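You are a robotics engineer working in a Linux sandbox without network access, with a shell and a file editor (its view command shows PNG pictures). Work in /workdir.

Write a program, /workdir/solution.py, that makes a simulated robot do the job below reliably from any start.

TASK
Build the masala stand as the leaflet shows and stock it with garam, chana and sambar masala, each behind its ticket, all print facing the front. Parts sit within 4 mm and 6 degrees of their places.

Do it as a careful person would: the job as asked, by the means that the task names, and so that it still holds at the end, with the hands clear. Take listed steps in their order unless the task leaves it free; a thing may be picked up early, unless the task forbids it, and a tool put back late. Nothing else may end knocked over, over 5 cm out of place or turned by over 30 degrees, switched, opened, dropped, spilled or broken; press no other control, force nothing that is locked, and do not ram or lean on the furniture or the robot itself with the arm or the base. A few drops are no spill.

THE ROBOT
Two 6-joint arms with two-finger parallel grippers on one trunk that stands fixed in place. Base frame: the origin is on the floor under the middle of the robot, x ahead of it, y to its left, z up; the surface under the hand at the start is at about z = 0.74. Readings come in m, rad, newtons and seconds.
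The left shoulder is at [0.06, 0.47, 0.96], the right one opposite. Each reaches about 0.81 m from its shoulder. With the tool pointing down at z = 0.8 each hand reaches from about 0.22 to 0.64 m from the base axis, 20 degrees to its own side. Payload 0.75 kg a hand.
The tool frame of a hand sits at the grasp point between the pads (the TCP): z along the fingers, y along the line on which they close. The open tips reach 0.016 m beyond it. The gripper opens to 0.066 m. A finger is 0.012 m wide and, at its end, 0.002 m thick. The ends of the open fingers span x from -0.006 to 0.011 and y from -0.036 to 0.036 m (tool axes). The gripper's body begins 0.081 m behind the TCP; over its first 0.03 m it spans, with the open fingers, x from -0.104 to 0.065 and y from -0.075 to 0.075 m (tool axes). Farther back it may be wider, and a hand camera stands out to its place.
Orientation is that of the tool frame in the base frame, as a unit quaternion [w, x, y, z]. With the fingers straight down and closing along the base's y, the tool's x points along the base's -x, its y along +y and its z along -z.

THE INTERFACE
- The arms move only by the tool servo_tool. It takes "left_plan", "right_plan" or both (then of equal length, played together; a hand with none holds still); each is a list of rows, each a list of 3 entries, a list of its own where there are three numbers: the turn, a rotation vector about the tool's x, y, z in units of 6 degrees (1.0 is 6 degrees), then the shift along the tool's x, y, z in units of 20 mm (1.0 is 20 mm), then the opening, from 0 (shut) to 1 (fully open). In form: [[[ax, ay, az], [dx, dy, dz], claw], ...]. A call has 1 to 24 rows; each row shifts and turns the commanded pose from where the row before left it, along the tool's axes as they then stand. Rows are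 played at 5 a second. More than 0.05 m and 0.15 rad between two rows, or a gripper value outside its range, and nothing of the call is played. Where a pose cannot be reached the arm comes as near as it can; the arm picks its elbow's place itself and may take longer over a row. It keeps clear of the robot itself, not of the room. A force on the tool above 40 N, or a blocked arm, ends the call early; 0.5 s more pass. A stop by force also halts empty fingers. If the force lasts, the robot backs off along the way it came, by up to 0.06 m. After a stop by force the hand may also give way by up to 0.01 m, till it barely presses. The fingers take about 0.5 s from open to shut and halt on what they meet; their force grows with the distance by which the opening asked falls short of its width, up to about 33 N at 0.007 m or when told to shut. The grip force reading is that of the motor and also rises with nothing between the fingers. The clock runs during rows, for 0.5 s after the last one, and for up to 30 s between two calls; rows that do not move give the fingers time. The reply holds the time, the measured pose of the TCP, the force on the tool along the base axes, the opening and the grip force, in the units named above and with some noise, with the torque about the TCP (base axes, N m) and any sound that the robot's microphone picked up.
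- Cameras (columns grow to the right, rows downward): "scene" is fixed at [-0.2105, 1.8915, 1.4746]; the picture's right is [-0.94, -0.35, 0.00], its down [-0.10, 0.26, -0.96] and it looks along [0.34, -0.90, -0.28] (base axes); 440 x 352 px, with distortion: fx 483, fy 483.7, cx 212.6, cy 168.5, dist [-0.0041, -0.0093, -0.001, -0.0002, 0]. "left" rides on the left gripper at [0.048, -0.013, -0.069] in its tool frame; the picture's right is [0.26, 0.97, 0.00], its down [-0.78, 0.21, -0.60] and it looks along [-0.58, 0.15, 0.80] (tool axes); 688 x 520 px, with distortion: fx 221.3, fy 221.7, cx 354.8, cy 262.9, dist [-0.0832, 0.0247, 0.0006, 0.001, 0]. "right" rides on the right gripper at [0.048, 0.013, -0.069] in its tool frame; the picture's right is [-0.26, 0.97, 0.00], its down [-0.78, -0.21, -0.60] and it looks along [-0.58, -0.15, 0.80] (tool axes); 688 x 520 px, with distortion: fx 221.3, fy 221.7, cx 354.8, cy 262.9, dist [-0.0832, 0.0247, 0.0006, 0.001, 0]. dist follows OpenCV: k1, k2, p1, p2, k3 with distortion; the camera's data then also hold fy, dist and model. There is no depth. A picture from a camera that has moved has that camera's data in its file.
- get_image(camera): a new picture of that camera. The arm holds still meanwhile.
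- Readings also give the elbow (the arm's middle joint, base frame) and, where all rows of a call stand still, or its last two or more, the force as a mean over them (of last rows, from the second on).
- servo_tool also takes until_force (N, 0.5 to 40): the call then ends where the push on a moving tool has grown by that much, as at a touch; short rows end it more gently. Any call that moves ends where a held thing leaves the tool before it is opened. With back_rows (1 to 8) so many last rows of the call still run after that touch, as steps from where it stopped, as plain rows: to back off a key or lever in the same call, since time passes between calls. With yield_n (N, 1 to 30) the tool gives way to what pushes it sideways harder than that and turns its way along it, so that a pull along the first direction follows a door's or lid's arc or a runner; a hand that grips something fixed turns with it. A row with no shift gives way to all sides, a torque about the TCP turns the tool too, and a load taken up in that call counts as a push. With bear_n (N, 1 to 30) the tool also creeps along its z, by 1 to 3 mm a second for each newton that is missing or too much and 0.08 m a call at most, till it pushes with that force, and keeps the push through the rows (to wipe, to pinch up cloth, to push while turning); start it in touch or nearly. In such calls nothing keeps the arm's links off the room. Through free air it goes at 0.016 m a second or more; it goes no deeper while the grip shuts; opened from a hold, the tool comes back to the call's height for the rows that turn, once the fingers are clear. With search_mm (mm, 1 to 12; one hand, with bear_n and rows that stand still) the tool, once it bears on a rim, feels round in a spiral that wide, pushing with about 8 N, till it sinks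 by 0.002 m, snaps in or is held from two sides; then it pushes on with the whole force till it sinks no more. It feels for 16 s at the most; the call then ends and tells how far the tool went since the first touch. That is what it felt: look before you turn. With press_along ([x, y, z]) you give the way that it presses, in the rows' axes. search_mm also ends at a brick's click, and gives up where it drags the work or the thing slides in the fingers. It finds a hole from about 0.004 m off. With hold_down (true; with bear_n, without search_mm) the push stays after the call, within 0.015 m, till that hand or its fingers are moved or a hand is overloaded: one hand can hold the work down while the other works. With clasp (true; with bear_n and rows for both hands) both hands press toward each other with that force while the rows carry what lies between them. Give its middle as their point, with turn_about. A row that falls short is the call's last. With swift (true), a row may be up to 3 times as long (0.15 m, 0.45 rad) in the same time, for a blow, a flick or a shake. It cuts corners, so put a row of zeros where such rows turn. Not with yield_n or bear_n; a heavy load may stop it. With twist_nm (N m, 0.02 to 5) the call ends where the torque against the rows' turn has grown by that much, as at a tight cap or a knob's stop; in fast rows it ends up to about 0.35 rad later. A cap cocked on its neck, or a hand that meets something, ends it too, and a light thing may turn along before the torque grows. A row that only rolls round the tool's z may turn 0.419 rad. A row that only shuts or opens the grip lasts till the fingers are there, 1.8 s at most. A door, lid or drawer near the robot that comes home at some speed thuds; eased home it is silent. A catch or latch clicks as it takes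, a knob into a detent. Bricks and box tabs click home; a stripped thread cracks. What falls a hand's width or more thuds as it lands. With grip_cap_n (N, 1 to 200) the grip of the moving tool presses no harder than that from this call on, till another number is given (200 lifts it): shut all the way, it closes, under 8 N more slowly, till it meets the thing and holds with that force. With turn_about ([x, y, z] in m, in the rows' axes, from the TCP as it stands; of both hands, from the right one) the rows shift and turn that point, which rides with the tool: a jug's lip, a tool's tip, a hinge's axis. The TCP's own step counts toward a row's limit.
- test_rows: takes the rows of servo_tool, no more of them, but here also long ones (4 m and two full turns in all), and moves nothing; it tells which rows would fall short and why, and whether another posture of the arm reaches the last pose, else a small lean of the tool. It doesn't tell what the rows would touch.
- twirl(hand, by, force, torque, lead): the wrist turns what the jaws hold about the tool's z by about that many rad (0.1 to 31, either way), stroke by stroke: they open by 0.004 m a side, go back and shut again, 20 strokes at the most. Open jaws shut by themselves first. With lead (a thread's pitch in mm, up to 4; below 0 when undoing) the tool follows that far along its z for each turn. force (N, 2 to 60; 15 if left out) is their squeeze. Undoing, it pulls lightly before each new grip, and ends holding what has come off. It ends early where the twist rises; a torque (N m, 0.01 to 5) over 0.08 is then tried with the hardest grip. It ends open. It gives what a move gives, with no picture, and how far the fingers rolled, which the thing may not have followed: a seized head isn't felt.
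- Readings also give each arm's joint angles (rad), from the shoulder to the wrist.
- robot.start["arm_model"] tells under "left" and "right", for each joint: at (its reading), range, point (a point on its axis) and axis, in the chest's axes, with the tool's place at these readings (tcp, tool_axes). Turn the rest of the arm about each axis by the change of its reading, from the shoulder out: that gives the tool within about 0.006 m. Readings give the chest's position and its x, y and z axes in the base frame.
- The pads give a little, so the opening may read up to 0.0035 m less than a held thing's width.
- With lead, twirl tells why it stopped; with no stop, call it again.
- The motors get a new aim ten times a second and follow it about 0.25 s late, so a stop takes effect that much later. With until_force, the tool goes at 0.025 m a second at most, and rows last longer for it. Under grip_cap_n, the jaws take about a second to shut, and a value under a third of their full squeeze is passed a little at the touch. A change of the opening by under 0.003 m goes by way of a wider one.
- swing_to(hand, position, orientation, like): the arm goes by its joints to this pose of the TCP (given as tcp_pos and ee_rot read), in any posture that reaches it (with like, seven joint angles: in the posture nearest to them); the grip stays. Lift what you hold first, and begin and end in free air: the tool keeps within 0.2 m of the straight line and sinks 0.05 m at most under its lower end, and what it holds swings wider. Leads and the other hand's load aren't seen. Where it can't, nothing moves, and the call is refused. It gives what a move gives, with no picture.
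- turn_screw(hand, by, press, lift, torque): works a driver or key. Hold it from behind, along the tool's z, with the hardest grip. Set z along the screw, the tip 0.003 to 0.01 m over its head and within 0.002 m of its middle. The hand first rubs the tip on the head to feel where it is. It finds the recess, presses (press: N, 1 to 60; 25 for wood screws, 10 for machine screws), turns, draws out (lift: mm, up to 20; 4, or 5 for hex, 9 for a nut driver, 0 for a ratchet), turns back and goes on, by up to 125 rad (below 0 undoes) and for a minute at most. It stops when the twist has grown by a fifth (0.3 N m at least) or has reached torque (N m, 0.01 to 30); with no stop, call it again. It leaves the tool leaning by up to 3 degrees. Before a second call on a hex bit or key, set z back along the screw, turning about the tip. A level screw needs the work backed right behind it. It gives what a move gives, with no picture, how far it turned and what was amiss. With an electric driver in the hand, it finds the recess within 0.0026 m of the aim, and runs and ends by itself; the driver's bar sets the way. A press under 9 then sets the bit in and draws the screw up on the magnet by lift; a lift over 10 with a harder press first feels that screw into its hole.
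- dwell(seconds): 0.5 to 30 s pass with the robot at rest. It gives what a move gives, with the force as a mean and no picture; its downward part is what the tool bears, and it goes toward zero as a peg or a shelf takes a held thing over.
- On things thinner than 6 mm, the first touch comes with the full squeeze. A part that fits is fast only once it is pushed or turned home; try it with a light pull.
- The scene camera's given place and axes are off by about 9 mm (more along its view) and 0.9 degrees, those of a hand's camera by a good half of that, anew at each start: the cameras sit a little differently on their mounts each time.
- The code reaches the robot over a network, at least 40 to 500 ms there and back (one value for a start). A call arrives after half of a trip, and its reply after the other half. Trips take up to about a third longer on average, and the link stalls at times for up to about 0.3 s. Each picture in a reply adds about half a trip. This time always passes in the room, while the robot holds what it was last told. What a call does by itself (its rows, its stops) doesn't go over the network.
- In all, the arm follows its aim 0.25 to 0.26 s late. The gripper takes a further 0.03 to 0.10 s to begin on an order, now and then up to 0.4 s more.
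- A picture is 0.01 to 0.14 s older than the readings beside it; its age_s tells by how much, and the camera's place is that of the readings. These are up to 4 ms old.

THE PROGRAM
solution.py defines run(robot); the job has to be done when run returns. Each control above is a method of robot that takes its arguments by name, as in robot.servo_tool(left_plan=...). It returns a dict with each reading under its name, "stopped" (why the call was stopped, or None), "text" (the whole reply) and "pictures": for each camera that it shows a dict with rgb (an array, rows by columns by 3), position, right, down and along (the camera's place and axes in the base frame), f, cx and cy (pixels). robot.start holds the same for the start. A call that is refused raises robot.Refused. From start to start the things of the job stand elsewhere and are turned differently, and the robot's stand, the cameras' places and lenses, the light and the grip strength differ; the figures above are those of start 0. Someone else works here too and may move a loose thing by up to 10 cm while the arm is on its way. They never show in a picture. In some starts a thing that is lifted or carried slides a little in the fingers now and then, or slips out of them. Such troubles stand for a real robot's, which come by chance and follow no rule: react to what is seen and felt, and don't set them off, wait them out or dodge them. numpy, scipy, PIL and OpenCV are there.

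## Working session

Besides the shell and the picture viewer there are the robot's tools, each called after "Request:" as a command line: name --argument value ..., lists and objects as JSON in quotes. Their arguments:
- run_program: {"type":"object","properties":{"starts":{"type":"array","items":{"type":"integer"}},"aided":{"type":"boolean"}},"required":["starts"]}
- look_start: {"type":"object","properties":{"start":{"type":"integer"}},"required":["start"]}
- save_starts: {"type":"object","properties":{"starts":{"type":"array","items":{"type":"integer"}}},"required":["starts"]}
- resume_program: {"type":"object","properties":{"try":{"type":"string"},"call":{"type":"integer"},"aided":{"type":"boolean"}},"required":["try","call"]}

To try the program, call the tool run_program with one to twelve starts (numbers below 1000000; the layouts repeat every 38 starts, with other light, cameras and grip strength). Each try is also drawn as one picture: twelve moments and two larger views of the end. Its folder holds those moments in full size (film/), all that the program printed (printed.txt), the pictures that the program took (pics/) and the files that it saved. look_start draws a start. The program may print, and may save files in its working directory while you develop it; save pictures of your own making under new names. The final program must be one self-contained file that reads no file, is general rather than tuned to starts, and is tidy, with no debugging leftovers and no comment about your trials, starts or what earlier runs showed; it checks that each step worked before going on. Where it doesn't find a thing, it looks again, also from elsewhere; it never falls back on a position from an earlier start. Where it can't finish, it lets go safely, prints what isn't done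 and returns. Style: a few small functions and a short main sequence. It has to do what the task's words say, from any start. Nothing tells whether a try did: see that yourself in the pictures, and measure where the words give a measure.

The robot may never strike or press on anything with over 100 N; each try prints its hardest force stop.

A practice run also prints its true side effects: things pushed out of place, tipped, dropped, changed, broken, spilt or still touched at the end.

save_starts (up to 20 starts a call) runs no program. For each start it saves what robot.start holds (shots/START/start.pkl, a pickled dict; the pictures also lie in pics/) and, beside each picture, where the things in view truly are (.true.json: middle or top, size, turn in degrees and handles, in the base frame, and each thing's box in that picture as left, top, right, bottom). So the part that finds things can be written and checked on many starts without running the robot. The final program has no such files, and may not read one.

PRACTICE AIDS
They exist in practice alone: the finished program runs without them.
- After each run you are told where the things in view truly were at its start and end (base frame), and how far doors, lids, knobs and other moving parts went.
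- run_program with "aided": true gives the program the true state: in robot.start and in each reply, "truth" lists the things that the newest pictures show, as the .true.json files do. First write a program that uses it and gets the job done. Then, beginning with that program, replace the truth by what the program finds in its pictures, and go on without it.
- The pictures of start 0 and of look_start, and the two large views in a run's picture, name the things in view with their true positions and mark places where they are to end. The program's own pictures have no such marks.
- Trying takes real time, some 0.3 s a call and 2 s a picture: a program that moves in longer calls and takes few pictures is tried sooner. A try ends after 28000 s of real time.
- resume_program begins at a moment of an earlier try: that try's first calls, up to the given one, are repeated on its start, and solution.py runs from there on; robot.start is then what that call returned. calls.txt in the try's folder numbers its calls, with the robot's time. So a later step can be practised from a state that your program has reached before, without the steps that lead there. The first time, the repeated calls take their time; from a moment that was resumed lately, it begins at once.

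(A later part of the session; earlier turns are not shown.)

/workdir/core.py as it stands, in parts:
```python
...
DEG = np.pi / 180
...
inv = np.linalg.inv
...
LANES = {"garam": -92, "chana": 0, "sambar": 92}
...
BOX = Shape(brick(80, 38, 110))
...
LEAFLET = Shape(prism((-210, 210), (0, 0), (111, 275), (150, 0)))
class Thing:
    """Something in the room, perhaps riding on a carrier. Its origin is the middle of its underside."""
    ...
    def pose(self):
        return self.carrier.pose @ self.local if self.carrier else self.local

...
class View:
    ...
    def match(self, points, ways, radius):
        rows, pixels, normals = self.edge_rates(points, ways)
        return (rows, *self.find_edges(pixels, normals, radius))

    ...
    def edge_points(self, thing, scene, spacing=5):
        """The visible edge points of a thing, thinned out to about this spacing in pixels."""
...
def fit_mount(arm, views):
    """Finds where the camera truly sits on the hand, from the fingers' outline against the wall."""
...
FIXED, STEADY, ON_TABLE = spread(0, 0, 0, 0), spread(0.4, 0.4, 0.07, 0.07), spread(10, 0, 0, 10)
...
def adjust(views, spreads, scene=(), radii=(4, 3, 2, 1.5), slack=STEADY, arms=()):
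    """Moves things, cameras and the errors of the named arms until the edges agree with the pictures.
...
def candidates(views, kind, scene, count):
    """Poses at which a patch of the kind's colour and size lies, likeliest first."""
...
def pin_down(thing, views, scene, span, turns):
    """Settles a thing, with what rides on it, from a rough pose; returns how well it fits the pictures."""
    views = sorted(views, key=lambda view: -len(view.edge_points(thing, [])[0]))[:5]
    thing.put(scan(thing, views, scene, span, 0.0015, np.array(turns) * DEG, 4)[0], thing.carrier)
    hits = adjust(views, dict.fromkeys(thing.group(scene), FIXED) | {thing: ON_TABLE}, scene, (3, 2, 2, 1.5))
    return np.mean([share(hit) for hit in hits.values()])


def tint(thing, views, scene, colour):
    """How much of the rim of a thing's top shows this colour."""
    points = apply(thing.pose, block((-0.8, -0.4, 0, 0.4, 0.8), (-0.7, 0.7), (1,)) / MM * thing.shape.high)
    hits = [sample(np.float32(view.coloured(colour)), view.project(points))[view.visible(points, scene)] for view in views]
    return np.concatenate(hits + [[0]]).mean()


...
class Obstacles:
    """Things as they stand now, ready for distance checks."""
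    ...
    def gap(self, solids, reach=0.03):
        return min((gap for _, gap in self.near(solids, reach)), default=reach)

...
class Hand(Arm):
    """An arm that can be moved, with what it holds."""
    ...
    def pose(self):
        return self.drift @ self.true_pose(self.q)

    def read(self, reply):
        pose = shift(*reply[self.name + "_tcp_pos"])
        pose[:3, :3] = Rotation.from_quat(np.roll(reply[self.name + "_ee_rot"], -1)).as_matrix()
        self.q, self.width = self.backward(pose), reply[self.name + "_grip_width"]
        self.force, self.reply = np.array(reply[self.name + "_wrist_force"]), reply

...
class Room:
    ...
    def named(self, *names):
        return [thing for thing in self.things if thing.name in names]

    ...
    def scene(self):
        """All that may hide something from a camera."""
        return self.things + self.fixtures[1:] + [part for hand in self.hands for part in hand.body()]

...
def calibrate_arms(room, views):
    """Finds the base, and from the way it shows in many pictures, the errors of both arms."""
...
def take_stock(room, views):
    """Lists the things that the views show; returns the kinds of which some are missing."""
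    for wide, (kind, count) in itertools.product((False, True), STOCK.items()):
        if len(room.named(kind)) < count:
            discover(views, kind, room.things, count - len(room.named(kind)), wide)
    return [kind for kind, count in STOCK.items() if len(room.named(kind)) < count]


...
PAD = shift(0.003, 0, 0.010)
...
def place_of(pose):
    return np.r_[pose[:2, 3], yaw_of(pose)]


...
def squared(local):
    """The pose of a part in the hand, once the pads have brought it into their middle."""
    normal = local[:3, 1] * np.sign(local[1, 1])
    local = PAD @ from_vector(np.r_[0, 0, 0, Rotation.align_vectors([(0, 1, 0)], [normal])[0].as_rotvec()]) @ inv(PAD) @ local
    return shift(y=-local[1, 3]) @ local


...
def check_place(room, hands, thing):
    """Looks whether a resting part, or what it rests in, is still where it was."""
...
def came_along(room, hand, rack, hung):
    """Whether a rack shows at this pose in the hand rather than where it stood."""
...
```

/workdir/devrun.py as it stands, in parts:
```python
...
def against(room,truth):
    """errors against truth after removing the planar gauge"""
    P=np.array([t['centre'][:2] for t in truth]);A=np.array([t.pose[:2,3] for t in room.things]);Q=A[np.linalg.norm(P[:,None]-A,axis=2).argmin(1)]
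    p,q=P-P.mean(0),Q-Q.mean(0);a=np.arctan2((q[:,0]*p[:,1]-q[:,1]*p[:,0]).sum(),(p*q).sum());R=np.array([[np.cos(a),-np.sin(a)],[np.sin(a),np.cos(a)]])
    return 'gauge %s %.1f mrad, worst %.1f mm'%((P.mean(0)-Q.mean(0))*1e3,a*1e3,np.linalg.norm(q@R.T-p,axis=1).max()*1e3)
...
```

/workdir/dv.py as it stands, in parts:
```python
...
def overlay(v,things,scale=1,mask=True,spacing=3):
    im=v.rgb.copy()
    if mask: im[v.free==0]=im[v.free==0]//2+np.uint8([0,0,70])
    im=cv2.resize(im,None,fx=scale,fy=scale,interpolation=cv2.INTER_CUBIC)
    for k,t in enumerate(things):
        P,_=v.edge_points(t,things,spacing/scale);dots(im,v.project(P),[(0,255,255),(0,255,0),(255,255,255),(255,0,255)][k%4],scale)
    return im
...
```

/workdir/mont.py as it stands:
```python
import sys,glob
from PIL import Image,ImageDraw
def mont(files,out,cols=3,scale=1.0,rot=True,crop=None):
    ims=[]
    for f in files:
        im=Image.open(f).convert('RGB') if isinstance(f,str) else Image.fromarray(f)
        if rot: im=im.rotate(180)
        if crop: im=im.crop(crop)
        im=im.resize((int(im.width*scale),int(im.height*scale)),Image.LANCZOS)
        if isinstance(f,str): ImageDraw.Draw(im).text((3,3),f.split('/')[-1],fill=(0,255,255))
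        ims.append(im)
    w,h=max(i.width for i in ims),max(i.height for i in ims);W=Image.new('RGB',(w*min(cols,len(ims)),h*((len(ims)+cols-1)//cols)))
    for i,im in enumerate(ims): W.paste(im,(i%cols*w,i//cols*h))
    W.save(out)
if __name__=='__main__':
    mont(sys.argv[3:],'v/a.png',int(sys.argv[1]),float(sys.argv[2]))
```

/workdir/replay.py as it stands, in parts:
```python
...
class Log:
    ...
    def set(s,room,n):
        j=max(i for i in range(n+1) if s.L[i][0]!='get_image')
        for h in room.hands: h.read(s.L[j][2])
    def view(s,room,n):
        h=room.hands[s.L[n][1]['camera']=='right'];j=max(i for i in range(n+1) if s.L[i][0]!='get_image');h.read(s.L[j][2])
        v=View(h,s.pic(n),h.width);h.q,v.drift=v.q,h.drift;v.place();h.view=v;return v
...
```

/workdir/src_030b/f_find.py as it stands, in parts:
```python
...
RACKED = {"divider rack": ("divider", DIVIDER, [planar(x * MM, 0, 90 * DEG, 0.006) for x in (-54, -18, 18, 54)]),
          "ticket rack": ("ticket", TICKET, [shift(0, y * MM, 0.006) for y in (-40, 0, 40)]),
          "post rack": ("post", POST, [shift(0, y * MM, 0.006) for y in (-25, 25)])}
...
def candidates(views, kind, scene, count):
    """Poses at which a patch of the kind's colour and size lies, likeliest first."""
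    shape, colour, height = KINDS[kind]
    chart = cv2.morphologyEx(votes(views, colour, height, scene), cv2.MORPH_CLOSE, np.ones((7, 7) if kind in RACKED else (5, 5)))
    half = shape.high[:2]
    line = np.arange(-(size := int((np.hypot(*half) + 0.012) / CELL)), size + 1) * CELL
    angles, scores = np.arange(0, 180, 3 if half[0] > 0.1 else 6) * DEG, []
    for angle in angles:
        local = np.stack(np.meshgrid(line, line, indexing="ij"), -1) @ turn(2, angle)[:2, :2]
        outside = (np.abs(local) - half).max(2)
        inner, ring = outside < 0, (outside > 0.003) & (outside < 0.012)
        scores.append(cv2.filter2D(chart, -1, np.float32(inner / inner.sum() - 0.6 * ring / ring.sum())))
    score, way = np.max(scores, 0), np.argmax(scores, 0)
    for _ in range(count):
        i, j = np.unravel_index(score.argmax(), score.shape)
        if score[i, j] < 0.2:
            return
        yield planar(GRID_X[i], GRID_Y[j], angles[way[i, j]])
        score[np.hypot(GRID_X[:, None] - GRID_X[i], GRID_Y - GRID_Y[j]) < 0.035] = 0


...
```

Request:
run_program --starts '[77,106,114,118,119,123,124,125,128,130,131,135]' --aided true

```text
start 77: the program ran to its end; ended at 819 s after 293 calls; force stops 0; side effects: none; picture: runs/031_start77/film.png
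truly, at the start (base frame, m): stepped stand base middle [0.584, 0.058, 0.78], turned -88.0 degrees; lane divider middle [0.681, -0.158, 0.802], turned -101.0 degrees; lane divider middle [0.674, -0.194, 0.802], turned -101.0 degrees; lane divider middle [0.667, -0.229, 0.802], turned -101.0 degrees; lane divider middle [0.661, -0.264, 0.802], turned -101.0 degrees; header post middle [0.484, -0.376, 0.838], turned -102.0 degrees; header post middle [0.533, -0.387, 0.838], turned -102.0 degrees; header sign middle [0.414, 0.001, 0.775], turned -93.0 degrees; ticket rail middle [0.322, 0.088, 0.75], turned -90.0 degrees; price ticket middle [0.391, -0.263, 0.767], turned -76.0 degrees; price ticket middle [0.429, -0.253, 0.767], turned -76.0 degrees; price ticket middle [0.352, -0.273, 0.767], turned -76.0 degrees; organic chana masala box middle [0.352, 0.328, 0.795], turned -88.0 degrees; organic garam masala box middle [0.328, 0.465, 0.795], turned -128.0 degrees; organic sambar masala box middle [0.426, 0.404, 0.795], turned -86.0 degrees; organic garam masala box middle [0.488, 0.296, 0.795], turned -78.0 degrees
truly, at the end (base frame, m): stepped stand base middle [0.584, 0.058, 0.78], turned -88.0 degrees; lane divider middle [0.68, -0.158, 0.802], turned -101.0 degrees; lane divider middle [0.674, -0.194, 0.802], turned -101.0 degrees; lane divider middle [0.667, -0.229, 0.802], turned -101.0 degrees; lane divider middle [0.658, -0.264, 0.802], turned -101.0 degrees; header post middle [0.484, -0.376, 0.838], turned -102.0 degrees; header post middle [0.532, -0.387, 0.838], turned -102.0 degrees; header sign middle [0.414, 0.001, 0.775], turned -93.0 degrees; ticket rail middle [0.322, 0.089, 0.75], turned -90.0 degrees; price ticket middle [0.389, -0.263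, 0.767], turned -75.0 degrees; price ticket middle [0.413, -0.257, 0.762], turned -74.0 degrees; price ticket middle [0.343, -0.276, 0.762], turned -76.0 degrees; organic chana masala box middle [0.09, 0.189, 0.101], turned -99.0 degrees; organic garam masala box middle [0.326, 0.466, 0.795], turned -131.0 degrees; organic sambar masala box middle [0.368, 0.395, 0.759], turned -77.0 degrees; organic garam masala box middle [0.488, 0.296, 0.795], turned -78.0 degrees

start 106: the program ran to its end; ended at 1862 s after 624 calls; force stops 0; side effects: none; picture: runs/031_start106/film.png
truly, at the start (base frame, m): stepped stand base middle [0.543, -0.049, 0.78], turned -90.0 degrees; lane divider middle [0.556, -0.276, 0.802], turned -99.0 degrees; lane divider middle [0.55, -0.312, 0.802], turned -99.0 degrees; lane divider middle [0.544, -0.347, 0.802], turned -99.0 degrees; lane divider middle [0.539, -0.383, 0.802], turned -99.0 degrees; header post middle [0.565, -0.507, 0.838], turned -62.0 degrees; header post middle [0.609, -0.483, 0.838], turned -62.0 degrees; header sign middle [0.383, -0.037, 0.775], turned -88.0 degrees; ticket rail middle [0.274, -0.025, 0.75], turned -88.0 degrees; price ticket middle [0.32, -0.272, 0.767], turned -82.0 degrees; price ticket middle [0.359, -0.267, 0.767], turned -82.0 degrees; price ticket middle [0.28, -0.278, 0.767], turned -82.0 degrees; organic chana masala box middle [0.299, 0.191, 0.795], turned 79.0 degrees; organic garam masala box middle [0.345, 0.285, 0.795], turned 175.0 degrees; organic sambar masala box middle [0.373, 0.402, 0.795], turned 1.0 degrees; organic garam masala box middle [0.433, 0.201, 0.795], turned -94.0 degrees
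truly, at the end (base frame, m): stepped stand base middle [0.543, -0.049, 0.78], turned -90.0 degrees; lane divider middle [0.556, -0.276, 0.802], turned -99.0 degrees; lane divider middle [0.55, -0.312, 0.802], turned -99.0 degrees; lane divider middle [0.544, -0.347, 0.802], turned -99.0 degrees; lane divider middle [0.538, -0.386, 0.802], turned -99.0 degrees; header post middle [0.564, -0.507, 0.838], turned -67.0 degrees; header post middle [0.608, -0.484, 0.838], turned -62.0 degrees; header sign middle [0.378, -0.035, 0.775], turned -90.0 degrees; ticket rail middle [0.274, -0.025, 0.75], turned -88.0 degrees; price ticket middle [0.316, -0.273, 0.767], turned -83.0 degrees; price ticket middle [0.395, -0.268, 0.742], turned -82.0 degrees; price ticket middle [0.277, -0.279, 0.767], turned -83.0 degrees; organic chana masala box middle [0.298, 0.191, 0.795], turned 79.0 degrees; organic garam masala box middle [0.345, 0.285, 0.795], turned 175.0 degrees; organic sambar masala box middle [0.373, 0.402, 0.795], turned 1.0 degrees; organic garam masala box middle [0.433, 0.201, 0.795], turned -94.0 degrees

start 114: the program ran to its end; ended at 847 s after 293 calls; force stops 0; side effects: none; picture: runs/031_start114/film.png
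truly, at the start (base frame, m): stepped stand base middle [0.579, -0.065, 0.78], turned -92.0 degrees; lane divider middle [0.576, -0.271, 0.802], turned -91.0 degrees; lane divider middle [0.575, -0.307, 0.802], turned -91.0 degrees; lane divider middle [0.575, -0.343, 0.802], turned -91.0 degrees; lane divider middle [0.574, -0.379, 0.802], turned -91.0 degrees; header post middle [0.434, -0.471, 0.838], turned -72.0 degrees; header post middle [0.482, -0.455, 0.838], turned -72.0 degrees; header sign middle [0.362, -0.059, 0.775], turned -101.0 degrees; ticket rail middle [0.292, -0.05, 0.75], turned -90.0 degrees; price ticket middle [0.34, -0.275, 0.767], turned -86.0 degrees; price ticket middle [0.379, -0.273, 0.767], turned -86.0 degrees; price ticket middle [0.3, -0.278, 0.767], turned -86.0 degrees; organic chana masala box middle [0.296, 0.165, 0.795], turned -133.0 degrees; organic garam masala box middle [0.299, 0.272, 0.795], turned -89.0 degrees; organic sambar masala box middle [0.33, 0.381, 0.795], turned -88.0 degrees; organic garam masala box middle [0.439, 0.216, 0.795], turned -88.0 degrees
truly, at the end (base frame, m): stepped stand base middle [0.579, -0.065, 0.78], turned -92.0 degrees; lane divider middle [0.576, -0.271, 0.802], turned -91.0 degrees; lane divider middle [0.575, -0.307, 0.802], turned -91.0 degrees; lane divider middle [0.575, -0.343, 0.802], turned -91.0 degrees; lane divider middle [0.574, -0.379, 0.802], turned -91.0 degrees; header post middle [0.433, -0.472, 0.838], turned -72.0 degrees; header post middle [0.481, -0.455, 0.838], turned -72.0 degrees; header sign middle [0.359, -0.063, 0.775], turned -101.0 degrees; ticket rail middle [0.292, -0.05, 0.75], turned -90.0 degrees; price ticket middle [0.333, -0.275, 0.767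], turned -87.0 degrees; price ticket middle [0.413, -0.267, 0.742], turned -86.0 degrees; price ticket middle [0.293, -0.277, 0.767], turned -87.0 degrees; organic chana masala box middle [0.296, 0.165, 0.795], turned -133.0 degrees; organic garam masala box middle [0.299, 0.272, 0.795], turned -89.0 degrees; organic sambar masala box middle [0.33, 0.381, 0.795], turned -88.0 degrees; organic garam masala box middle [0.439, 0.216, 0.795], turned -88.0 degrees

start 118: the program ran to its end; ended at 830 s after 299 calls; force stops 0; side effects: none; picture: runs/031_start118/film.png
truly, at the start (base frame, m): stepped stand base middle [0.535, 0.038, 0.78], turned -89.0 degrees; lane divider middle [0.586, -0.182, 0.802], turned -97.0 degrees; lane divider middle [0.582, -0.218, 0.802], turned -97.0 degrees; lane divider middle [0.577, -0.254, 0.802], turned -97.0 degrees; lane divider middle [0.572, -0.289, 0.802], turned -97.0 degrees; header post middle [0.401, -0.393, 0.838], turned -73.0 degrees; header post middle [0.448, -0.378, 0.838], turned -73.0 degrees; header sign middle [0.372, 0.021, 0.775], turned -86.0 degrees; ticket rail middle [0.29, 0.032, 0.75], turned 94.0 degrees; price ticket middle [0.38, -0.206, 0.767], turned -80.0 degrees; price ticket middle [0.42, -0.199, 0.767], turned -80.0 degrees; price ticket middle [0.341, -0.213, 0.767], turned -80.0 degrees; organic chana masala box middle [0.302, 0.297, 0.795], turned -94.0 degrees; organic garam masala box middle [0.368, 0.581, 0.795], turned -107.0 degrees; organic sambar masala box middle [0.365, 0.408, 0.795], turned -95.0 degrees; organic garam masala box middle [0.51, 0.311, 0.795], turned -7.0 degrees
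truly, at the end (base frame, m): stepped stand base middle [0.535, 0.038, 0.78], turned -89.0 degrees; lane divider middle [0.586, -0.182, 0.802], turned -97.0 degrees; lane divider middle [0.582, -0.218, 0.802], turned -97.0 degrees; lane divider middle [0.577, -0.254, 0.802], turned -97.0 degrees; lane divider middle [0.571, -0.292, 0.802], turned -97.0 degrees; header post middle [0.4, -0.394, 0.838], turned -73.0 degrees; header post middle [0.448, -0.379, 0.838], turned -73.0 degrees; header sign middle [0.372, 0.029, 0.775], turned -89.0 degrees; ticket rail middle [0.29, 0.032, 0.75], turned 94.0 degrees; price ticket middle [0.379, -0.206, 0.767], turned -81.0 degrees; price ticket middle [0.402, -0.203, 0.762], turned -80.0 degrees; price ticket middle [0.34, -0.214, 0.767], turned -81.0 degrees; organic chana masala box middle [0.302, 0.297, 0.795], turned -94.0 degrees; organic garam masala box middle [0.368, 0.581, 0.795], turned -107.0 degrees; organic sambar masala box middle [0.365, 0.408, 0.795], turned -95.0 degrees; organic garam masala box middle [0.51, 0.311, 0.795], turned -7.0 degrees

start 119: the program ran to its end; ended at 788 s after 300 calls; force stops 0; side effects: none; picture: runs/031_start119/film.png
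truly, at the start (base frame, m): stepped stand base middle [0.588, 0.083, 0.78], turned -96.0 degrees; lane divider middle [0.555, -0.138, 0.802], turned -88.0 degrees; lane divider middle [0.556, -0.174, 0.802], turned -88.0 degrees; lane divider middle [0.558, -0.21, 0.802], turned -88.0 degrees; lane divider middle [0.559, -0.246, 0.802], turned -88.0 degrees; header post middle [0.613, -0.35, 0.838], turned -85.0 degrees; header post middle [0.663, -0.346, 0.838], turned -85.0 degrees; header sign middle [0.406, 0.08, 0.775], turned -87.0 degrees; ticket rail middle [0.344, 0.069, 0.75], turned 93.0 degrees; price ticket middle [0.385, -0.166, 0.767], turned -91.0 degrees; price ticket middle [0.425, -0.167, 0.767], turned -91.0 degrees; price ticket middle [0.345, -0.165, 0.767], turned -91.0 degrees; organic chana masala box middle [0.348, 0.297, 0.795], turned -177.0 degrees; organic garam masala box middle [0.369, 0.457, 0.795], turned 51.0 degrees; organic sambar masala box middle [0.354, 0.563, 0.795], turned -14.0 degrees; organic garam masala box middle [0.711, 0.358, 0.795], turned 96.0 degrees
truly, at the end (base frame, m): stepped stand base middle [0.588, 0.083, 0.78], turned -96.0 degrees; lane divider middle [0.555, -0.138, 0.802], turned -88.0 degrees; lane divider middle [0.556, -0.174, 0.802], turned -88.0 degrees; lane divider middle [0.558, -0.21, 0.802], turned -88.0 degrees; lane divider middle [0.558, -0.246, 0.802], turned -87.0 degrees; header post middle [0.608, -0.35, 0.839], turned -85.0 degrees; header post middle [0.663, -0.346, 0.838], turned -85.0 degrees; header sign middle [0.406, 0.08, 0.775], turned -87.0 degrees; ticket rail middle [0.344, 0.068, 0.75], turned 93.0 degrees; price ticket middle [0.381, -0.168, 0.767], turned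 -92.0 degrees; price ticket middle [0.411, -0.168, 0.762], turned -92.0 degrees; price ticket middle [0.341, -0.166, 0.767], turned -92.0 degrees; organic chana masala box middle [0.348, 0.297, 0.795], turned -177.0 degrees; organic garam masala box middle [0.369, 0.457, 0.795], turned 51.0 degrees; organic sambar masala box middle [0.354, 0.563, 0.795], turned -14.0 degrees; organic garam masala box middle [0.711, 0.358, 0.795], turned 96.0 degrees

start 123: the simulator could not run this start; take another

start 124: the program ran to its end; ended at 890 s after 289 calls; force stops 0; side effects: none; picture: runs/031_start124/film.png
truly, at the start (base frame, m): stepped stand base middle [0.545, 0.015, 0.78], turned -80.0 degrees; lane divider middle [0.526, -0.231, 0.802], turned -83.0 degrees; lane divider middle [0.531, -0.267, 0.802], turned -83.0 degrees; lane divider middle [0.535, -0.302, 0.802], turned -83.0 degrees; lane divider middle [0.54, -0.338, 0.802], turned -83.0 degrees; header post middle [0.608, -0.46, 0.838], turned -62.0 degrees; header post middle [0.652, -0.437, 0.838], turned -62.0 degrees; header sign middle [0.366, 0.025, 0.775], turned -91.0 degrees; ticket rail middle [0.302, 0.01, 0.75], turned -84.0 degrees; price ticket middle [0.33, -0.237, 0.767], turned -77.0 degrees; price ticket middle [0.369, -0.228, 0.767], turned -77.0 degrees; price ticket middle [0.292, -0.246, 0.767], turned -77.0 degrees; organic chana masala box middle [0.305, 0.279, 0.795], turned 68.0 degrees; organic garam masala box middle [0.333, 0.508, 0.795], turned -54.0 degrees; organic sambar masala box middle [0.373, 0.401, 0.795], turned -102.0 degrees; organic garam masala box middle [0.488, 0.264, 0.795], turned -88.0 degrees
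truly, at the end (base frame, m): stepped stand base middle [0.545, 0.015, 0.78], turned -80.0 degrees; lane divider middle [0.526, -0.231, 0.802], turned -83.0 degrees; lane divider middle [0.531, -0.267, 0.802], turned -83.0 degrees; lane divider middle [0.535, -0.302, 0.802], turned -83.0 degrees; lane divider middle [0.54, -0.338, 0.802], turned -83.0 degrees; header post middle [0.604, -0.463, 0.839], turned -62.0 degrees; header post middle [0.652, -0.437, 0.838], turned -61.0 degrees; header sign middle [0.366, 0.024, 0.775], turned -93.0 degrees; ticket rail middle [0.302, 0.01, 0.75], turned -84.0 degrees; price ticket middle [0.329, -0.241, 0.767], turned -77.0 degrees; price ticket middle [0.351, -0.235, 0.766], turned -77.0 degrees; price ticket middle [0.29, -0.25, 0.767], turned -77.0 degrees; organic chana masala box middle [0.305, 0.279, 0.795], turned 68.0 degrees; organic garam masala box middle [0.333, 0.508, 0.795], turned -54.0 degrees; organic sambar masala box middle [0.373, 0.401, 0.795], turned -102.0 degrees; organic garam masala box middle [0.488, 0.264, 0.795], turned -88.0 degrees

start 125: the program ran to its end; ended at 804 s after 291 calls; force stops 0; side effects: none; picture: runs/031_start125/film.png
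truly, at the start (base frame, m): stepped stand base middle [0.565, -0.009, 0.78], turned 85.0 degrees; lane divider middle [0.571, -0.215, 0.802], turned -91.0 degrees; lane divider middle [0.57, -0.251, 0.802], turned -91.0 degrees; lane divider middle [0.57, -0.287, 0.802], turned -91.0 degrees; lane divider middle [0.569, -0.323, 0.802], turned -91.0 degrees; header post middle [0.516, -0.442, 0.838], turned -93.0 degrees; header post middle [0.566, -0.445, 0.838], turned -93.0 degrees; header sign middle [0.394, -0.052, 0.775], turned -92.0 degrees; ticket rail middle [0.326, -0.016, 0.75], turned -90.0 degrees; price ticket middle [0.383, -0.284, 0.767], turned -82.0 degrees; price ticket middle [0.423, -0.279, 0.767], turned -82.0 degrees; price ticket middle [0.343, -0.29, 0.767], turned -82.0 degrees; organic chana masala box middle [0.341, 0.215, 0.795], turned -32.0 degrees; organic garam masala box middle [0.322, 0.382, 0.795], turned 102.0 degrees; organic sambar masala box middle [0.602, 0.485, 0.795], turned 177.0 degrees; organic garam masala box middle [0.483, 0.255, 0.795], turned -89.0 degrees
truly, at the end (base frame, m): stepped stand base middle [0.565, -0.009, 0.78], turned 85.0 degrees; lane divider middle [0.571, -0.215, 0.802], turned -91.0 degrees; lane divider middle [0.57, -0.251, 0.802], turned -91.0 degrees; lane divider middle [0.57, -0.287, 0.802], turned -91.0 degrees; lane divider middle [0.569, -0.319, 0.802], turned -91.0 degrees; header post middle [0.516, -0.442, 0.838], turned -93.0 degrees; header post middle [0.566, -0.445, 0.838], turned -93.0 degrees; header sign middle [0.388, -0.053, 0.775], turned -91.0 degrees; ticket rail middle [0.326, -0.016, 0.75], turned -90.0 degrees; price ticket middle [0.38, -0.286, 0.767],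 turned -82.0 degrees; price ticket middle [0.403, -0.282, 0.762], turned -83.0 degrees; price ticket middle [0.339, -0.29, 0.767], turned -82.0 degrees; organic chana masala box middle [0.341, 0.215, 0.795], turned -32.0 degrees; organic chana masala box middle [0.694, 0.379, 0.795], turned -75.0 degrees; organic sambar masala box middle [0.601, 0.266, 0.795], turned -56.0 degrees; organic garam masala box middle [0.4, -0.42, 0.795], turned 126.0 degrees

start 128: the program ran to its end; ended at 737 s after 287 calls; force stops 0; side effects: none; picture: runs/031_start128/film.png
truly, at the start (base frame, m): stepped stand base middle [0.629, 0.08, 0.78], turned -3.0 degrees; lane divider middle [0.621, -0.084, 0.802], turned -91.0 degrees; lane divider middle [0.62, -0.12, 0.802], turned -91.0 degrees; lane divider middle [0.62, -0.156, 0.802], turned -91.0 degrees; lane divider middle [0.619, -0.192, 0.802], turned -91.0 degrees; header post middle [0.529, -0.35, 0.838], turned -71.0 degrees; header post middle [0.576, -0.333, 0.838], turned -71.0 degrees; header sign middle [0.419, 0.05, 0.775], turned -93.0 degrees; ticket rail middle [0.339, 0.056, 0.75], turned -84.0 degrees; price ticket middle [0.369, -0.173, 0.767], turned -97.0 degrees; price ticket middle [0.408, -0.178, 0.767], turned -97.0 degrees; price ticket middle [0.329, -0.168, 0.767], turned -97.0 degrees; organic chana masala box middle [0.365, 0.312, 0.795], turned 91.0 degrees; organic garam masala box middle [0.398, 0.583, 0.795], turned 141.0 degrees; organic sambar masala box middle [0.403, 0.456, 0.795], turned -120.0 degrees; organic garam masala box middle [0.65, 0.516, 0.795], turned 171.0 degrees
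truly, at the end (base frame, m): stepped stand base middle [0.629, 0.08, 0.78], turned -3.0 degrees; lane divider middle [0.621, -0.084, 0.802], turned -91.0 degrees; lane divider middle [0.62, -0.12, 0.802], turned -91.0 degrees; lane divider middle [0.62, -0.156, 0.802], turned -91.0 degrees; lane divider middle [0.618, -0.193, 0.802], turned -91.0 degrees; header post middle [0.527, -0.35, 0.838], turned -65.0 degrees; header post middle [0.575, -0.333, 0.838], turned -70.0 degrees; header sign middle [0.419, 0.05, 0.775], turned -93.0 degrees; ticket rail middle [0.339, 0.054, 0.75], turned -84.0 degrees; price ticket middle [0.364, -0.177, 0.767], turned -97.0 degrees; price ticket middle [0.39, -0.179, 0.762], turned -96.0 degrees; price ticket middle [0.341, -0.171, 0.762], turned -97.0 degrees; organic chana masala box middle [0.365, 0.312, 0.795], turned 91.0 degrees; organic garam masala box middle [0.398, 0.583, 0.795], turned 141.0 degrees; organic sambar masala box middle [0.403, 0.456, 0.795], turned -120.0 degrees; organic garam masala box middle [0.65, 0.516, 0.795], turned 171.0 degrees

start 130: the simulator could not run this start; take another

start 131: the program did not end by itself; ended at 148 s after 66 calls; force stops 0; side effects: none; picture: runs/031_start131/film.png
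truly, at the start (base frame, m): stepped stand base middle [0.624, -0.038, 0.78], turned 178.0 degrees; lane divider middle [0.667, -0.216, 0.802], turned -93.0 degrees; lane divider middle [0.665, -0.252, 0.802], turned -93.0 degrees; lane divider middle [0.663, -0.288, 0.802], turned -93.0 degrees; lane divider middle [0.662, -0.324, 0.802], turned -93.0 degrees; header post middle [0.454, -0.366, 0.838], turned -99.0 degrees; header post middle [0.503, -0.374, 0.838], turned -99.0 degrees; header sign middle [0.411, 0.012, 0.775], turned -91.0 degrees; ticket rail middle [0.353, -0.016, 0.75], turned -89.0 degrees; price ticket middle [0.428, -0.26, 0.767], turned -86.0 degrees; price ticket middle [0.468, -0.257, 0.767], turned -86.0 degrees; price ticket middle [0.388, -0.263, 0.767], turned -86.0 degrees; organic chana masala box middle [0.339, 0.196, 0.795], turned 3.0 degrees; organic garam masala box middle [0.334, 0.292, 0.795], turned -97.0 degrees; organic sambar masala box middle [0.359, 0.494, 0.795], turned -139.0 degrees; organic garam masala box middle [0.481, 0.148, 0.795], turned 50.0 degrees
truly, at the end (base frame, m): stepped stand base middle [0.624, -0.038, 0.78], turned 178.0 degrees; lane divider middle [0.667, -0.216, 0.802], turned -93.0 degrees; lane divider middle [0.665, -0.252, 0.802], turned -93.0 degrees; lane divider middle [0.663, -0.288, 0.802], turned -93.0 degrees; lane divider middle [0.662, -0.324, 0.802], turned -93.0 degrees; header post middle [0.454, -0.366, 0.838], turned -99.0 degrees; header post middle [0.503, -0.374, 0.838], turned -99.0 degrees; header sign middle [0.411, 0.012, 0.775], turned -91.0 degrees; ticket rail middle [0.353, -0.016, 0.75], turned -89.0 degrees; price ticket middle [0.428, -0.26, 0.767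], turned -86.0 degrees; price ticket middle [0.468, -0.257, 0.767], turned -86.0 degrees; price ticket middle [0.388, -0.263, 0.767], turned -86.0 degrees; organic chana masala box middle [0.339, 0.196, 0.795], turned 3.0 degrees; organic garam masala box middle [0.334, 0.292, 0.795], turned -97.0 degrees; organic sambar masala box middle [0.359, 0.494, 0.795], turned -139.0 degrees; organic garam masala box middle [0.481, 0.148, 0.795], turned 50.0 degrees

start 135: the simulator could not run this start; take another
```

```bash
cd /workdir; for r in runs/031_*; do echo "== $r $(date -r $r/calls.pkl +%H:%M 2>/dev/null)"; grep -E "DROP|TROUBLE|rack 0|RSS|Error|no plan|!!" $r/printed.txt 2>/dev/null| cut -c1-90 | tr '\n' ';' | sed 's/  */ /g' | cut -c1-620; echo; done; tail -5 runs/031_start131/printed.txt | cut -c1-300; dmesg 2>/dev/null | tail -5
```

```text
== runs/031_start106 23:14
 97 TROUBLE not found on the table: other || ;196 TROUBLE not found on the table: other || ;295 TROUBLE not found on the table: other || ;406 rack 0.65 0.33;409 436 DROP chana ticket? 0 [ 358. -268. 787.];449 475 DROP chana? 0 [305. 190. 787.];485 !! stopped in row 6 (right hand): the held thing left the tool; the commanded pose is ;485 TROUBLE the divider slipped out of the fingers;487 505 DROP divider? real [ 538. -389. 791.];517 rack 0.94 0.42;520 537 DROP post? 1 [ 561. -513. 801.];552 580 DROP sign? 0 [384. -41. 779.];591 rack 0.43 0.36;594 624 DROP sambar ticket? 0 [ 278. -279. 783.];RSS 1065 cpu 213.328315

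== runs/031_start114 22:53
 78 rack 0.61 0.34;81 108 DROP chana ticket? 1 [ 387. -272. 785.];120 144 DROP chana? 1 [443. 347. 776.];156 rack 0.91 0.42;159 176 DROP divider? 0 [ 582. -380. 790.];186 rack 0.74 0.51;189 208 DROP post? 1 [ 440. -471. 804.];223 250 DROP sign? 0 [369. -61. 783.];261 rack 0.83 0.63;264 293 DROP sambar ticket? 0 [ 303. -276. 783.];RSS 484 cpu 149.468112351;

== runs/031_start118 22:53
 77 rack 0.59 0.38;80 108 DROP chana ticket? 0 [ 428. -192. 785.];119 !! None ['heard: thud'];121 139 DROP chana? 0 [451. 400. 877.];151 rack 0.93 0.35;154 180 DROP divider? 0 [ 583. -284. 791.];190 rack 0.72 0.32;193 220 DROP post? 0 [ 410. -389. 805.];233 259 DROP sign? 0 [376. 26. 782.];270 rack 0.81 0.65;273 299 DROP sambar ticket? 0 [ 347. -210. 782.];RSS 476 cpu 130.163483586;

== runs/031_start119 22:53
 79 rack 0.66 0.18;82 108 DROP chana ticket? 0 [ 422. -165. 793.];122 149 DROP garam? 1 [ 429. -372. 778.];161 rack 0.91 0.50;164 191 DROP divider? 0 [ 560. -245. 789.];202 rack 0.93 0.24;205 224 DROP post? 1 [ 613. -350. 806.];236 260 DROP rail? 1 [340. 66. 776.];272 rack 0.32 0.42;275 300 DROP sambar ticket? 1 [ 342. -167. 785.];RSS 493 cpu 133.692458289;

== runs/031_start123 

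== runs/031_start124 22:52
 77 rack 0.84 0.22;80 108 DROP chana ticket? 1 [ 364. -229. 784.];118 !! None ['heard: thud'];120 138 DROP chana? 0 [459. 424. 878.];149 rack 0.93 0.42;152 179 DROP divider? 1 [ 522. -234. 792.];190 rack 0.77 0.31;193 212 DROP post? 0 [ 605. -463. 803.];224 248 DROP sign? 0 [359. 26. 781.];259 rack 0.64 0.56;262 289 DROP sambar ticket? 0 [ 284. -249. 787.];RSS 521 cpu 121.820216428;

== runs/031_start125 22:51
 78 rack 0.59 0.36;81 106 DROP chana ticket? 0 [ 421. -279. 786.];116 !! None ['heard: thud'];118 140 DROP chana? 0 [449. 354. 877.];152 rack 0.73 0.32;155 177 DROP divider? 0 [ 568. -326. 789.];187 rack 0.52 0.27;190 207 DROP post? 1 [ 514. -445. 802.];222 249 DROP sign? 1 [391. -54. 771.];261 rack 0.48 0.25;264 291 DROP sambar ticket? 1 [ 340. -290. 783.];RSS 525 cpu 136.541831083;

== runs/031_start128 22:49
 80 rack 0.66 0.41;83 108 DROP chana ticket? 1 [ 409. -180. 785.];120 138 DROP sambar? 0 [488. 434. 776.];148 rack 0.89 0.31;151 178 DROP divider? 1 [ 622. -194. 789.];188 rack 0.92 0.40;191 210 DROP post? 1 [ 530. -352. 802.];224 248 DROP rail? 1 [341. 53. 786.];259 rack 0.46 0.41;262 287 DROP sambar ticket? 1 [ 329. -170. 783.];RSS 532 cpu 119.377697451;

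== runs/031_start130 

== runs/031_start131 

== runs/031_start135 

== runs/031_start77 22:53
 77 rack 0.65 0.37;80 105 DROP chana ticket? 1 [ 434. -248. 788.];115 !! None ['heard: thud, thud'];117 136 DROP sambar? 1 [423. 407. 877.];147 rack 0.83 0.15;150 174 DROP divider? 0 [ 663. -261. 790.];185 rack 0.61 0.27;188 213 DROP post? 1 [ 488. -372. 803.];226 250 DROP rail? 1 [322. 91. 775.];262 rack 0.92 0.56;265 293 DROP sambar ticket? 1 [ 355. -271. 782.];RSS 532 cpu 130.815762855;
```

```bash
cd /workdir; python - <<'E'
from replay import *
log=Log('031_start106')
for t in log.L[0][2]['truth']:
    if 'box' in t['name']: print(t['name'],t['centre'],t['yaw'])
room=log.room(394) if os.path.exists('runs/031_start106/k394.pkl') else None
print(glob.glob('runs/031_start106/k*.pkl'))
print([(n,os.path.basename(f)[:-5]) for n,f in log.files.items() if n<70])
E
```

```text
organic chana masala box [0.299, 0.191, 0.795] 79.0
organic garam masala box [0.345, 0.285, 0.795] 175.0
organic sambar masala box [0.373, 0.402, 0.795] 1.0
organic garam masala box [0.433, 0.201, 0.795] -94.0
['runs/031_start106/k394.pkl']
[(3, '004_right'), (5, '006_right'), (9, '011_left'), (11, '013_left'), (14, '018_left'), (16, '021_left'), (18, '024_left'), (20, '026_left'), (22, '029_left'), (24, '032_left'), (26, '034_left'), (28, '037_right'), (30, '039_right'), (32, '042_right'), (34, '044_right'), (36, '047_right'), (38, '050_right'), (40, '052_right'), (43, '056_left'), (45, '059_left'), (47, '061_left'), (49, '064_left'), (51, '066_left'), (56, '074_right'), (58, '076_right'), (60, '079_right'), (62, '081_right'), (64, '084_right'), (67, '087_left'), (69, '090_left')]
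```

```bash
cd /workdir; cat > t38.py <<'E'
from replay import *
import dv
from mont import mont
log=Log('031_start106');room=log.room(394)
for t in room.things:
    if t.shape is BOX: print(t.name,place_of(t.pose).round(3))
for h in room.hands: h.drift=np.eye(4)
ns=[n for n in log.files if 13<n<66]
views=[log.view(room,n) for n in ns]
others=room.named('other');scene=[t for t in room.things if t not in others and t.shape is not LEAFLET and t.name not in LANES]
for p in candidates(views,'other',scene,5):
    th=Thing('other',BOX,p);print('cand',place_of(p).round(3),end=' ')
    fit=pin_down(th,views,scene+[th],0.012,range(-6,7,3));print(round(fit,2),place_of(th.pose).round(3),tint(th,views,scene+[th],'other'))
for th in others:
    for sc in (scene+[th],room.things):
        fit=pin_down(th,views,sc,0.012,range(-6,7,3));print('true',round(fit,2),place_of(th.pose).round(3),tint(th,views,sc,'other'))
best=sorted(views,key=lambda v:-len(v.edge_points(others[1],[])[0]))[:6]
for k,v in enumerate(best): cv2.imwrite(f'/tmp/p{k}.png',dv.overlay(v,others,1,False,6)[...,::-1])
E
OMP_NUM_THREADS=1 python t38.py; python mont.py 3 0.72 /tmp/p[0-5].png
```

```text
other [0.5 0.3 1.5]
garam [ 0.4  0.2 -1.7]
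garam [ 0.3 -0.5 -3.1]
chana [0.6 0.2 0.6]
chana [0.3 0.2 1.4]
sambar [ 0.5  0.2 -1.9]
sambar [0.6 0.4 2.3]
other [0.4 0.2 1.5]
garam [0.4 0.3 3. ]
sambar [0.6 0.4 2.3]
chana [ 0.4  0.3 -1.5]
cand [0.5 0.3 1.5] 0.67 [0.5 0.3 1.5] 0.9194010416666667
cand [0.4 0.2 1.5] 0.69 [0.4 0.2 1.5] 0.9576231060606061
cand [ 0.8 -0.8  1.6] 0.21 [ 0.8 -0.8  1.6] 0.18624205508474576
cand [ 0.2 -0.9  2.2] 0.0 [ 0.2 -0.9  2.1] 0.45454545454545453
cand [ 0.8 -0.9  1.6] 0.13 [ 0.8 -0.9  1.5] 0.18665660511363635
true 0.66 [0.5 0.3 1.5] 0.9164192708333333
true 0.73 [0.5 0.3 1.5] 0.917734375
true 0.67 [0.4 0.2 1.5] 0.9571002998737373
true 0.71 [0.4 0.2 1.5] 0.9569720643939394
```

View /workdir/v/a.png

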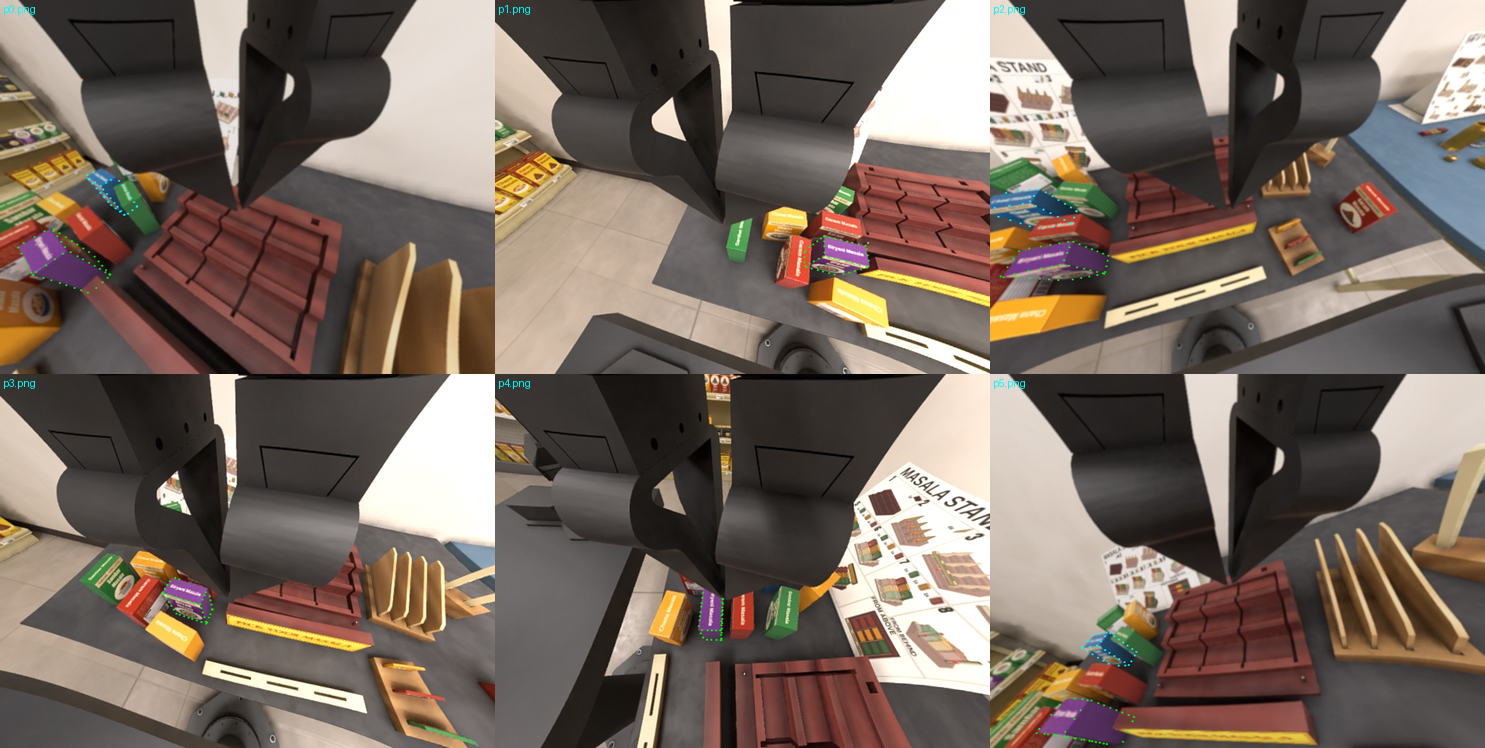

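```bash
cd /workdir; cat > t39.py <<'E'
"""replays the survey of a logged run from its pictures"""
from replay import *
import resource
def prepared(log,k0):
    room=log.room(min(int(os.path.basename(f)[1:-4]) for f in glob.glob(f'runs/{log.run}/k*.pkl')));room.things=[]
    ns=[n for n in log.files if n>k0]
    for h in room.hands: h.drift=np.eye(4);h.errors=np.zeros(18)
    for h,pair in zip(room.hands[::-1],(ns[:2],ns[2:4])):
        h.mount,fit=fit_mount(h,[log.view(room,n) for n in pair])
    above=[log.view(room,n) for n in ns[4:18]];close=[log.view(room,n) for n in ns[18:28]]
    core.views_of=lambda room,hand,p:[v for v in close if v.arm is hand]
    return room,above+calibrate_arms(room,above)
if __name__=='__main__':
    log=Log(sys.argv[1])
    real=core.confirm
    def confirm(thing,views,scene,wide):
        r=real(thing,views,scene,wide)
        if not r and thing.name=='other' and abs(thing.pose[1,3])<.6: print('  rejected',thing.name,thing.pose[:2,3].round(3).tolist(),round(pin_down(thing,views,scene,.003,[0]),2),round(Obstacles([o for o in scene if o is not thing]).gap([(thing.shape,thing.pose)])*1e3,1))
        return r
    core.confirm=confirm
    for k0 in map(int,sys.argv[2:]):
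        room,views=prepared(log,k0)
        for _ in range(2):
            print(k0,take_stock(room,views),devrun.against(room,log.L[0][2]['truth']))
            adjust(views,{t:FIXED if t.carrier else ON_TABLE for t in room.things},radii=(3,2,1.5),arms=room.hands)
        print('RSS',resource.getrusage(0).ru_maxrss//1024)
E
export OMP_NUM_THREADS=1; python t39.py 031_start106 0 > /tmp/a1.txt 2>&1 & python t39.py 031_start106 97 | tail; wait; cat /tmp/a1.txt | tail; /usr/bin/time -f %M python -c "import core"
```

```text
  rejected other [0.526, 0.312] 0.58 30.0
  rejected other [0.38, 0.199] 0.56 30.0
  rejected other [0.38, 0.199] 0.56 18.2
97 ['other', 'garam', 'chana'] gauge [2.1 8.1] -5.7 mrad, worst 93.4 mm
97 [] gauge [-1.9  3.7] 17.8 mrad, worst 1.6 mm
RSS 540
  rejected other [0.526, 0.311] 0.57 30.0
  rejected other [0.38, 0.198] 0.55 30.0
  rejected other [0.382, 0.199] 0.59 17.4
0 ['other'] gauge [-1.4  2.6] 17.9 mrad, worst 4.1 mm
0 [] gauge [-2.2  3.8] 19.6 mrad, worst 3.5 mm
RSS 534bash: /usr/bin/time: No such file or directory
```

```bash
cd /workdir; python - <<'E'
p='src/f_find.py';s=open(p).read()
s=s.replace('''    angles, scores = np.arange(0, 180, 3 if half[0] > 0.1 else 6) * DEG, []
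    for angle in angles:
''','''    score = way = np.zeros_like(chart)
    for angle in np.arange(0, 180, 3 if half[0] > 0.1 else 6) * DEG:
''')
s=s.replace('''        scores.append(cv2.filter2D(chart, -1, np.float32(inner / inner.sum() - 0.6 * ring / ring.sum())))
    score, way = np.max(scores, 0), np.argmax(scores, 0)
''','''        match = cv2.filter2D(chart, -1, np.float32(inner / inner.sum() - 0.6 * ring / ring.sum()))
        score, way = np.maximum(score, match), np.where(match > score, angle, way)
''')
s=s.replace("angles[way[i, j]]","way[i, j]")
open(p,'w').write(s)
E
sh build.sh; cat > t40.py <<'E'
from replay import *
import dv
np.set_printoptions(precision=2,suppress=True,linewidth=200)
def case(log,k,ng,n,tag):
    room=log.room(k);side=log.L[n][1]['camera']
    h=room.hands[side=='right'];h.drift=np.eye(4);log.set(room,ng);Hand.look=lambda s:log.view(room,ng)
    h.q=log.view(room,ng).q
    thing=min([t for t in room.things if t.carrier and t.carrier.name in RACKED],key=lambda t:np.linalg.norm((inv(t.pose)@h.pose@PAD)[1,3])+.2*np.linalg.norm((t.pose-h.pose)[:2,3]))
    rack=thing.carrier
    for _ in range(2):
        try: check_place(room,[h],thing)
        except Trouble: pass
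    j=next(i for i in range(ng,n) if log.L[i][1].get('grip_cap_n'));log.set(room,j)
    thing.carrier,thing.local,h.held=h,squared(inv(h.pose)@thing.pose),thing;hung=inv(thing.pose)@rack.pose
    log.set(room,n);Hand.look=lambda s:log.view(room,n)
    out=[];core.NOTE=lambda w,**k: out.append(w) if w.startswith('rack') else None
    r=came_along(room,h,rack,hung)
    t0=tint(rack,[h.view],room.scene(),'wood');stood=rack.pose;rack.local=thing.pose@hung;t1=tint(rack,[h.view],room.scene(),'wood')
    print(log.run,n,thing.name,out[0],r,'tint %.2f %.2f'%(t0,t1),flush=True)
    if tag: cv2.imwrite(f'/tmp/p{tag}.png',dv.overlay(h.view,[rack,thing,Thing('s',rack.shape,stood)],1,False,6)[...,::-1])
m=0
for run in sorted(glob.glob('runs/031_*/calls.pkl')):
    log=Log(run.split('/')[1]);k=min(int(os.path.basename(f)[1:-4]) for f in glob.glob(f'runs/{log.run}/k*.pkl'))
    ns=[int(l.split()[0]) for l in log.text if re.match(r' *\d+ rack ',l)]
    for n in (ns[0],ns[-2]):
        m+=1;case(log,k,max(i for i in log.files if i<n),n,m if m<5 else 0)
for run,k,tag in(('030_start106',587,5),('030_start77',758,6)):
    log=Log(run);ns=[n for n in log.files if n>k];g=next(i for i in range(k+3,k+40) if log.L[i][1].get('grip_cap_n') and i>ns[1]);n=next(i for i in ns if i>g and log.L[i][1]==log.L[ns[0]][1])
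    case(log,k,max(i for i in ns if i<g),n,tag)
E
OMP_NUM_THREADS=1 python t40.py;  python mont.py 3 0.72 /tmp/p[1-6].png
```

```text
031_start106 406 chana ticket rack 0.64 0.33 False tint 0.86 0.33
031_start106 517 post rack 0.92 0.52 False tint 0.88 0.38
031_start114 78 chana ticket rack 0.63 0.32 False tint 0.83 0.33
031_start114 186 post rack 0.71 0.55 False tint 0.88 0.66
031_start118 77 chana ticket rack 0.59 0.38 False tint 0.71 0.33
031_start118 190 post rack 0.74 0.36 False tint 0.88 0.50
031_start119 79 chana ticket rack 0.62 0.27 False tint 0.67 0.45
031_start119 202 post rack 0.91 0.36 False tint 0.88 0.38
031_start124 77 chana ticket rack 0.84 0.22 False tint 0.82 0.20
031_start124 190 post rack 0.78 0.30 False tint 0.88 0.38
031_start125 78 chana ticket rack 0.60 0.28 False tint 0.86 0.25
031_start125 187 post rack 0.59 0.27 False tint 0.87 0.71
031_start128 80 chana ticket rack 0.68 0.42 False tint 0.83 0.33
031_start128 188 post rack 0.92 0.37 False tint 0.12 0.00
031_start77 77 chana ticket rack 0.64 0.36 False tint 0.86 0.33
031_start77 185 post rack 0.59 0.23 False tint 0.88 0.55
030_start106 602 chana ticket rack 0.00 0.30 False tint 0.00 0.57
030_start77 776 chana ticket rack 0.00 0.91 True tint 0.00 0.49
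```

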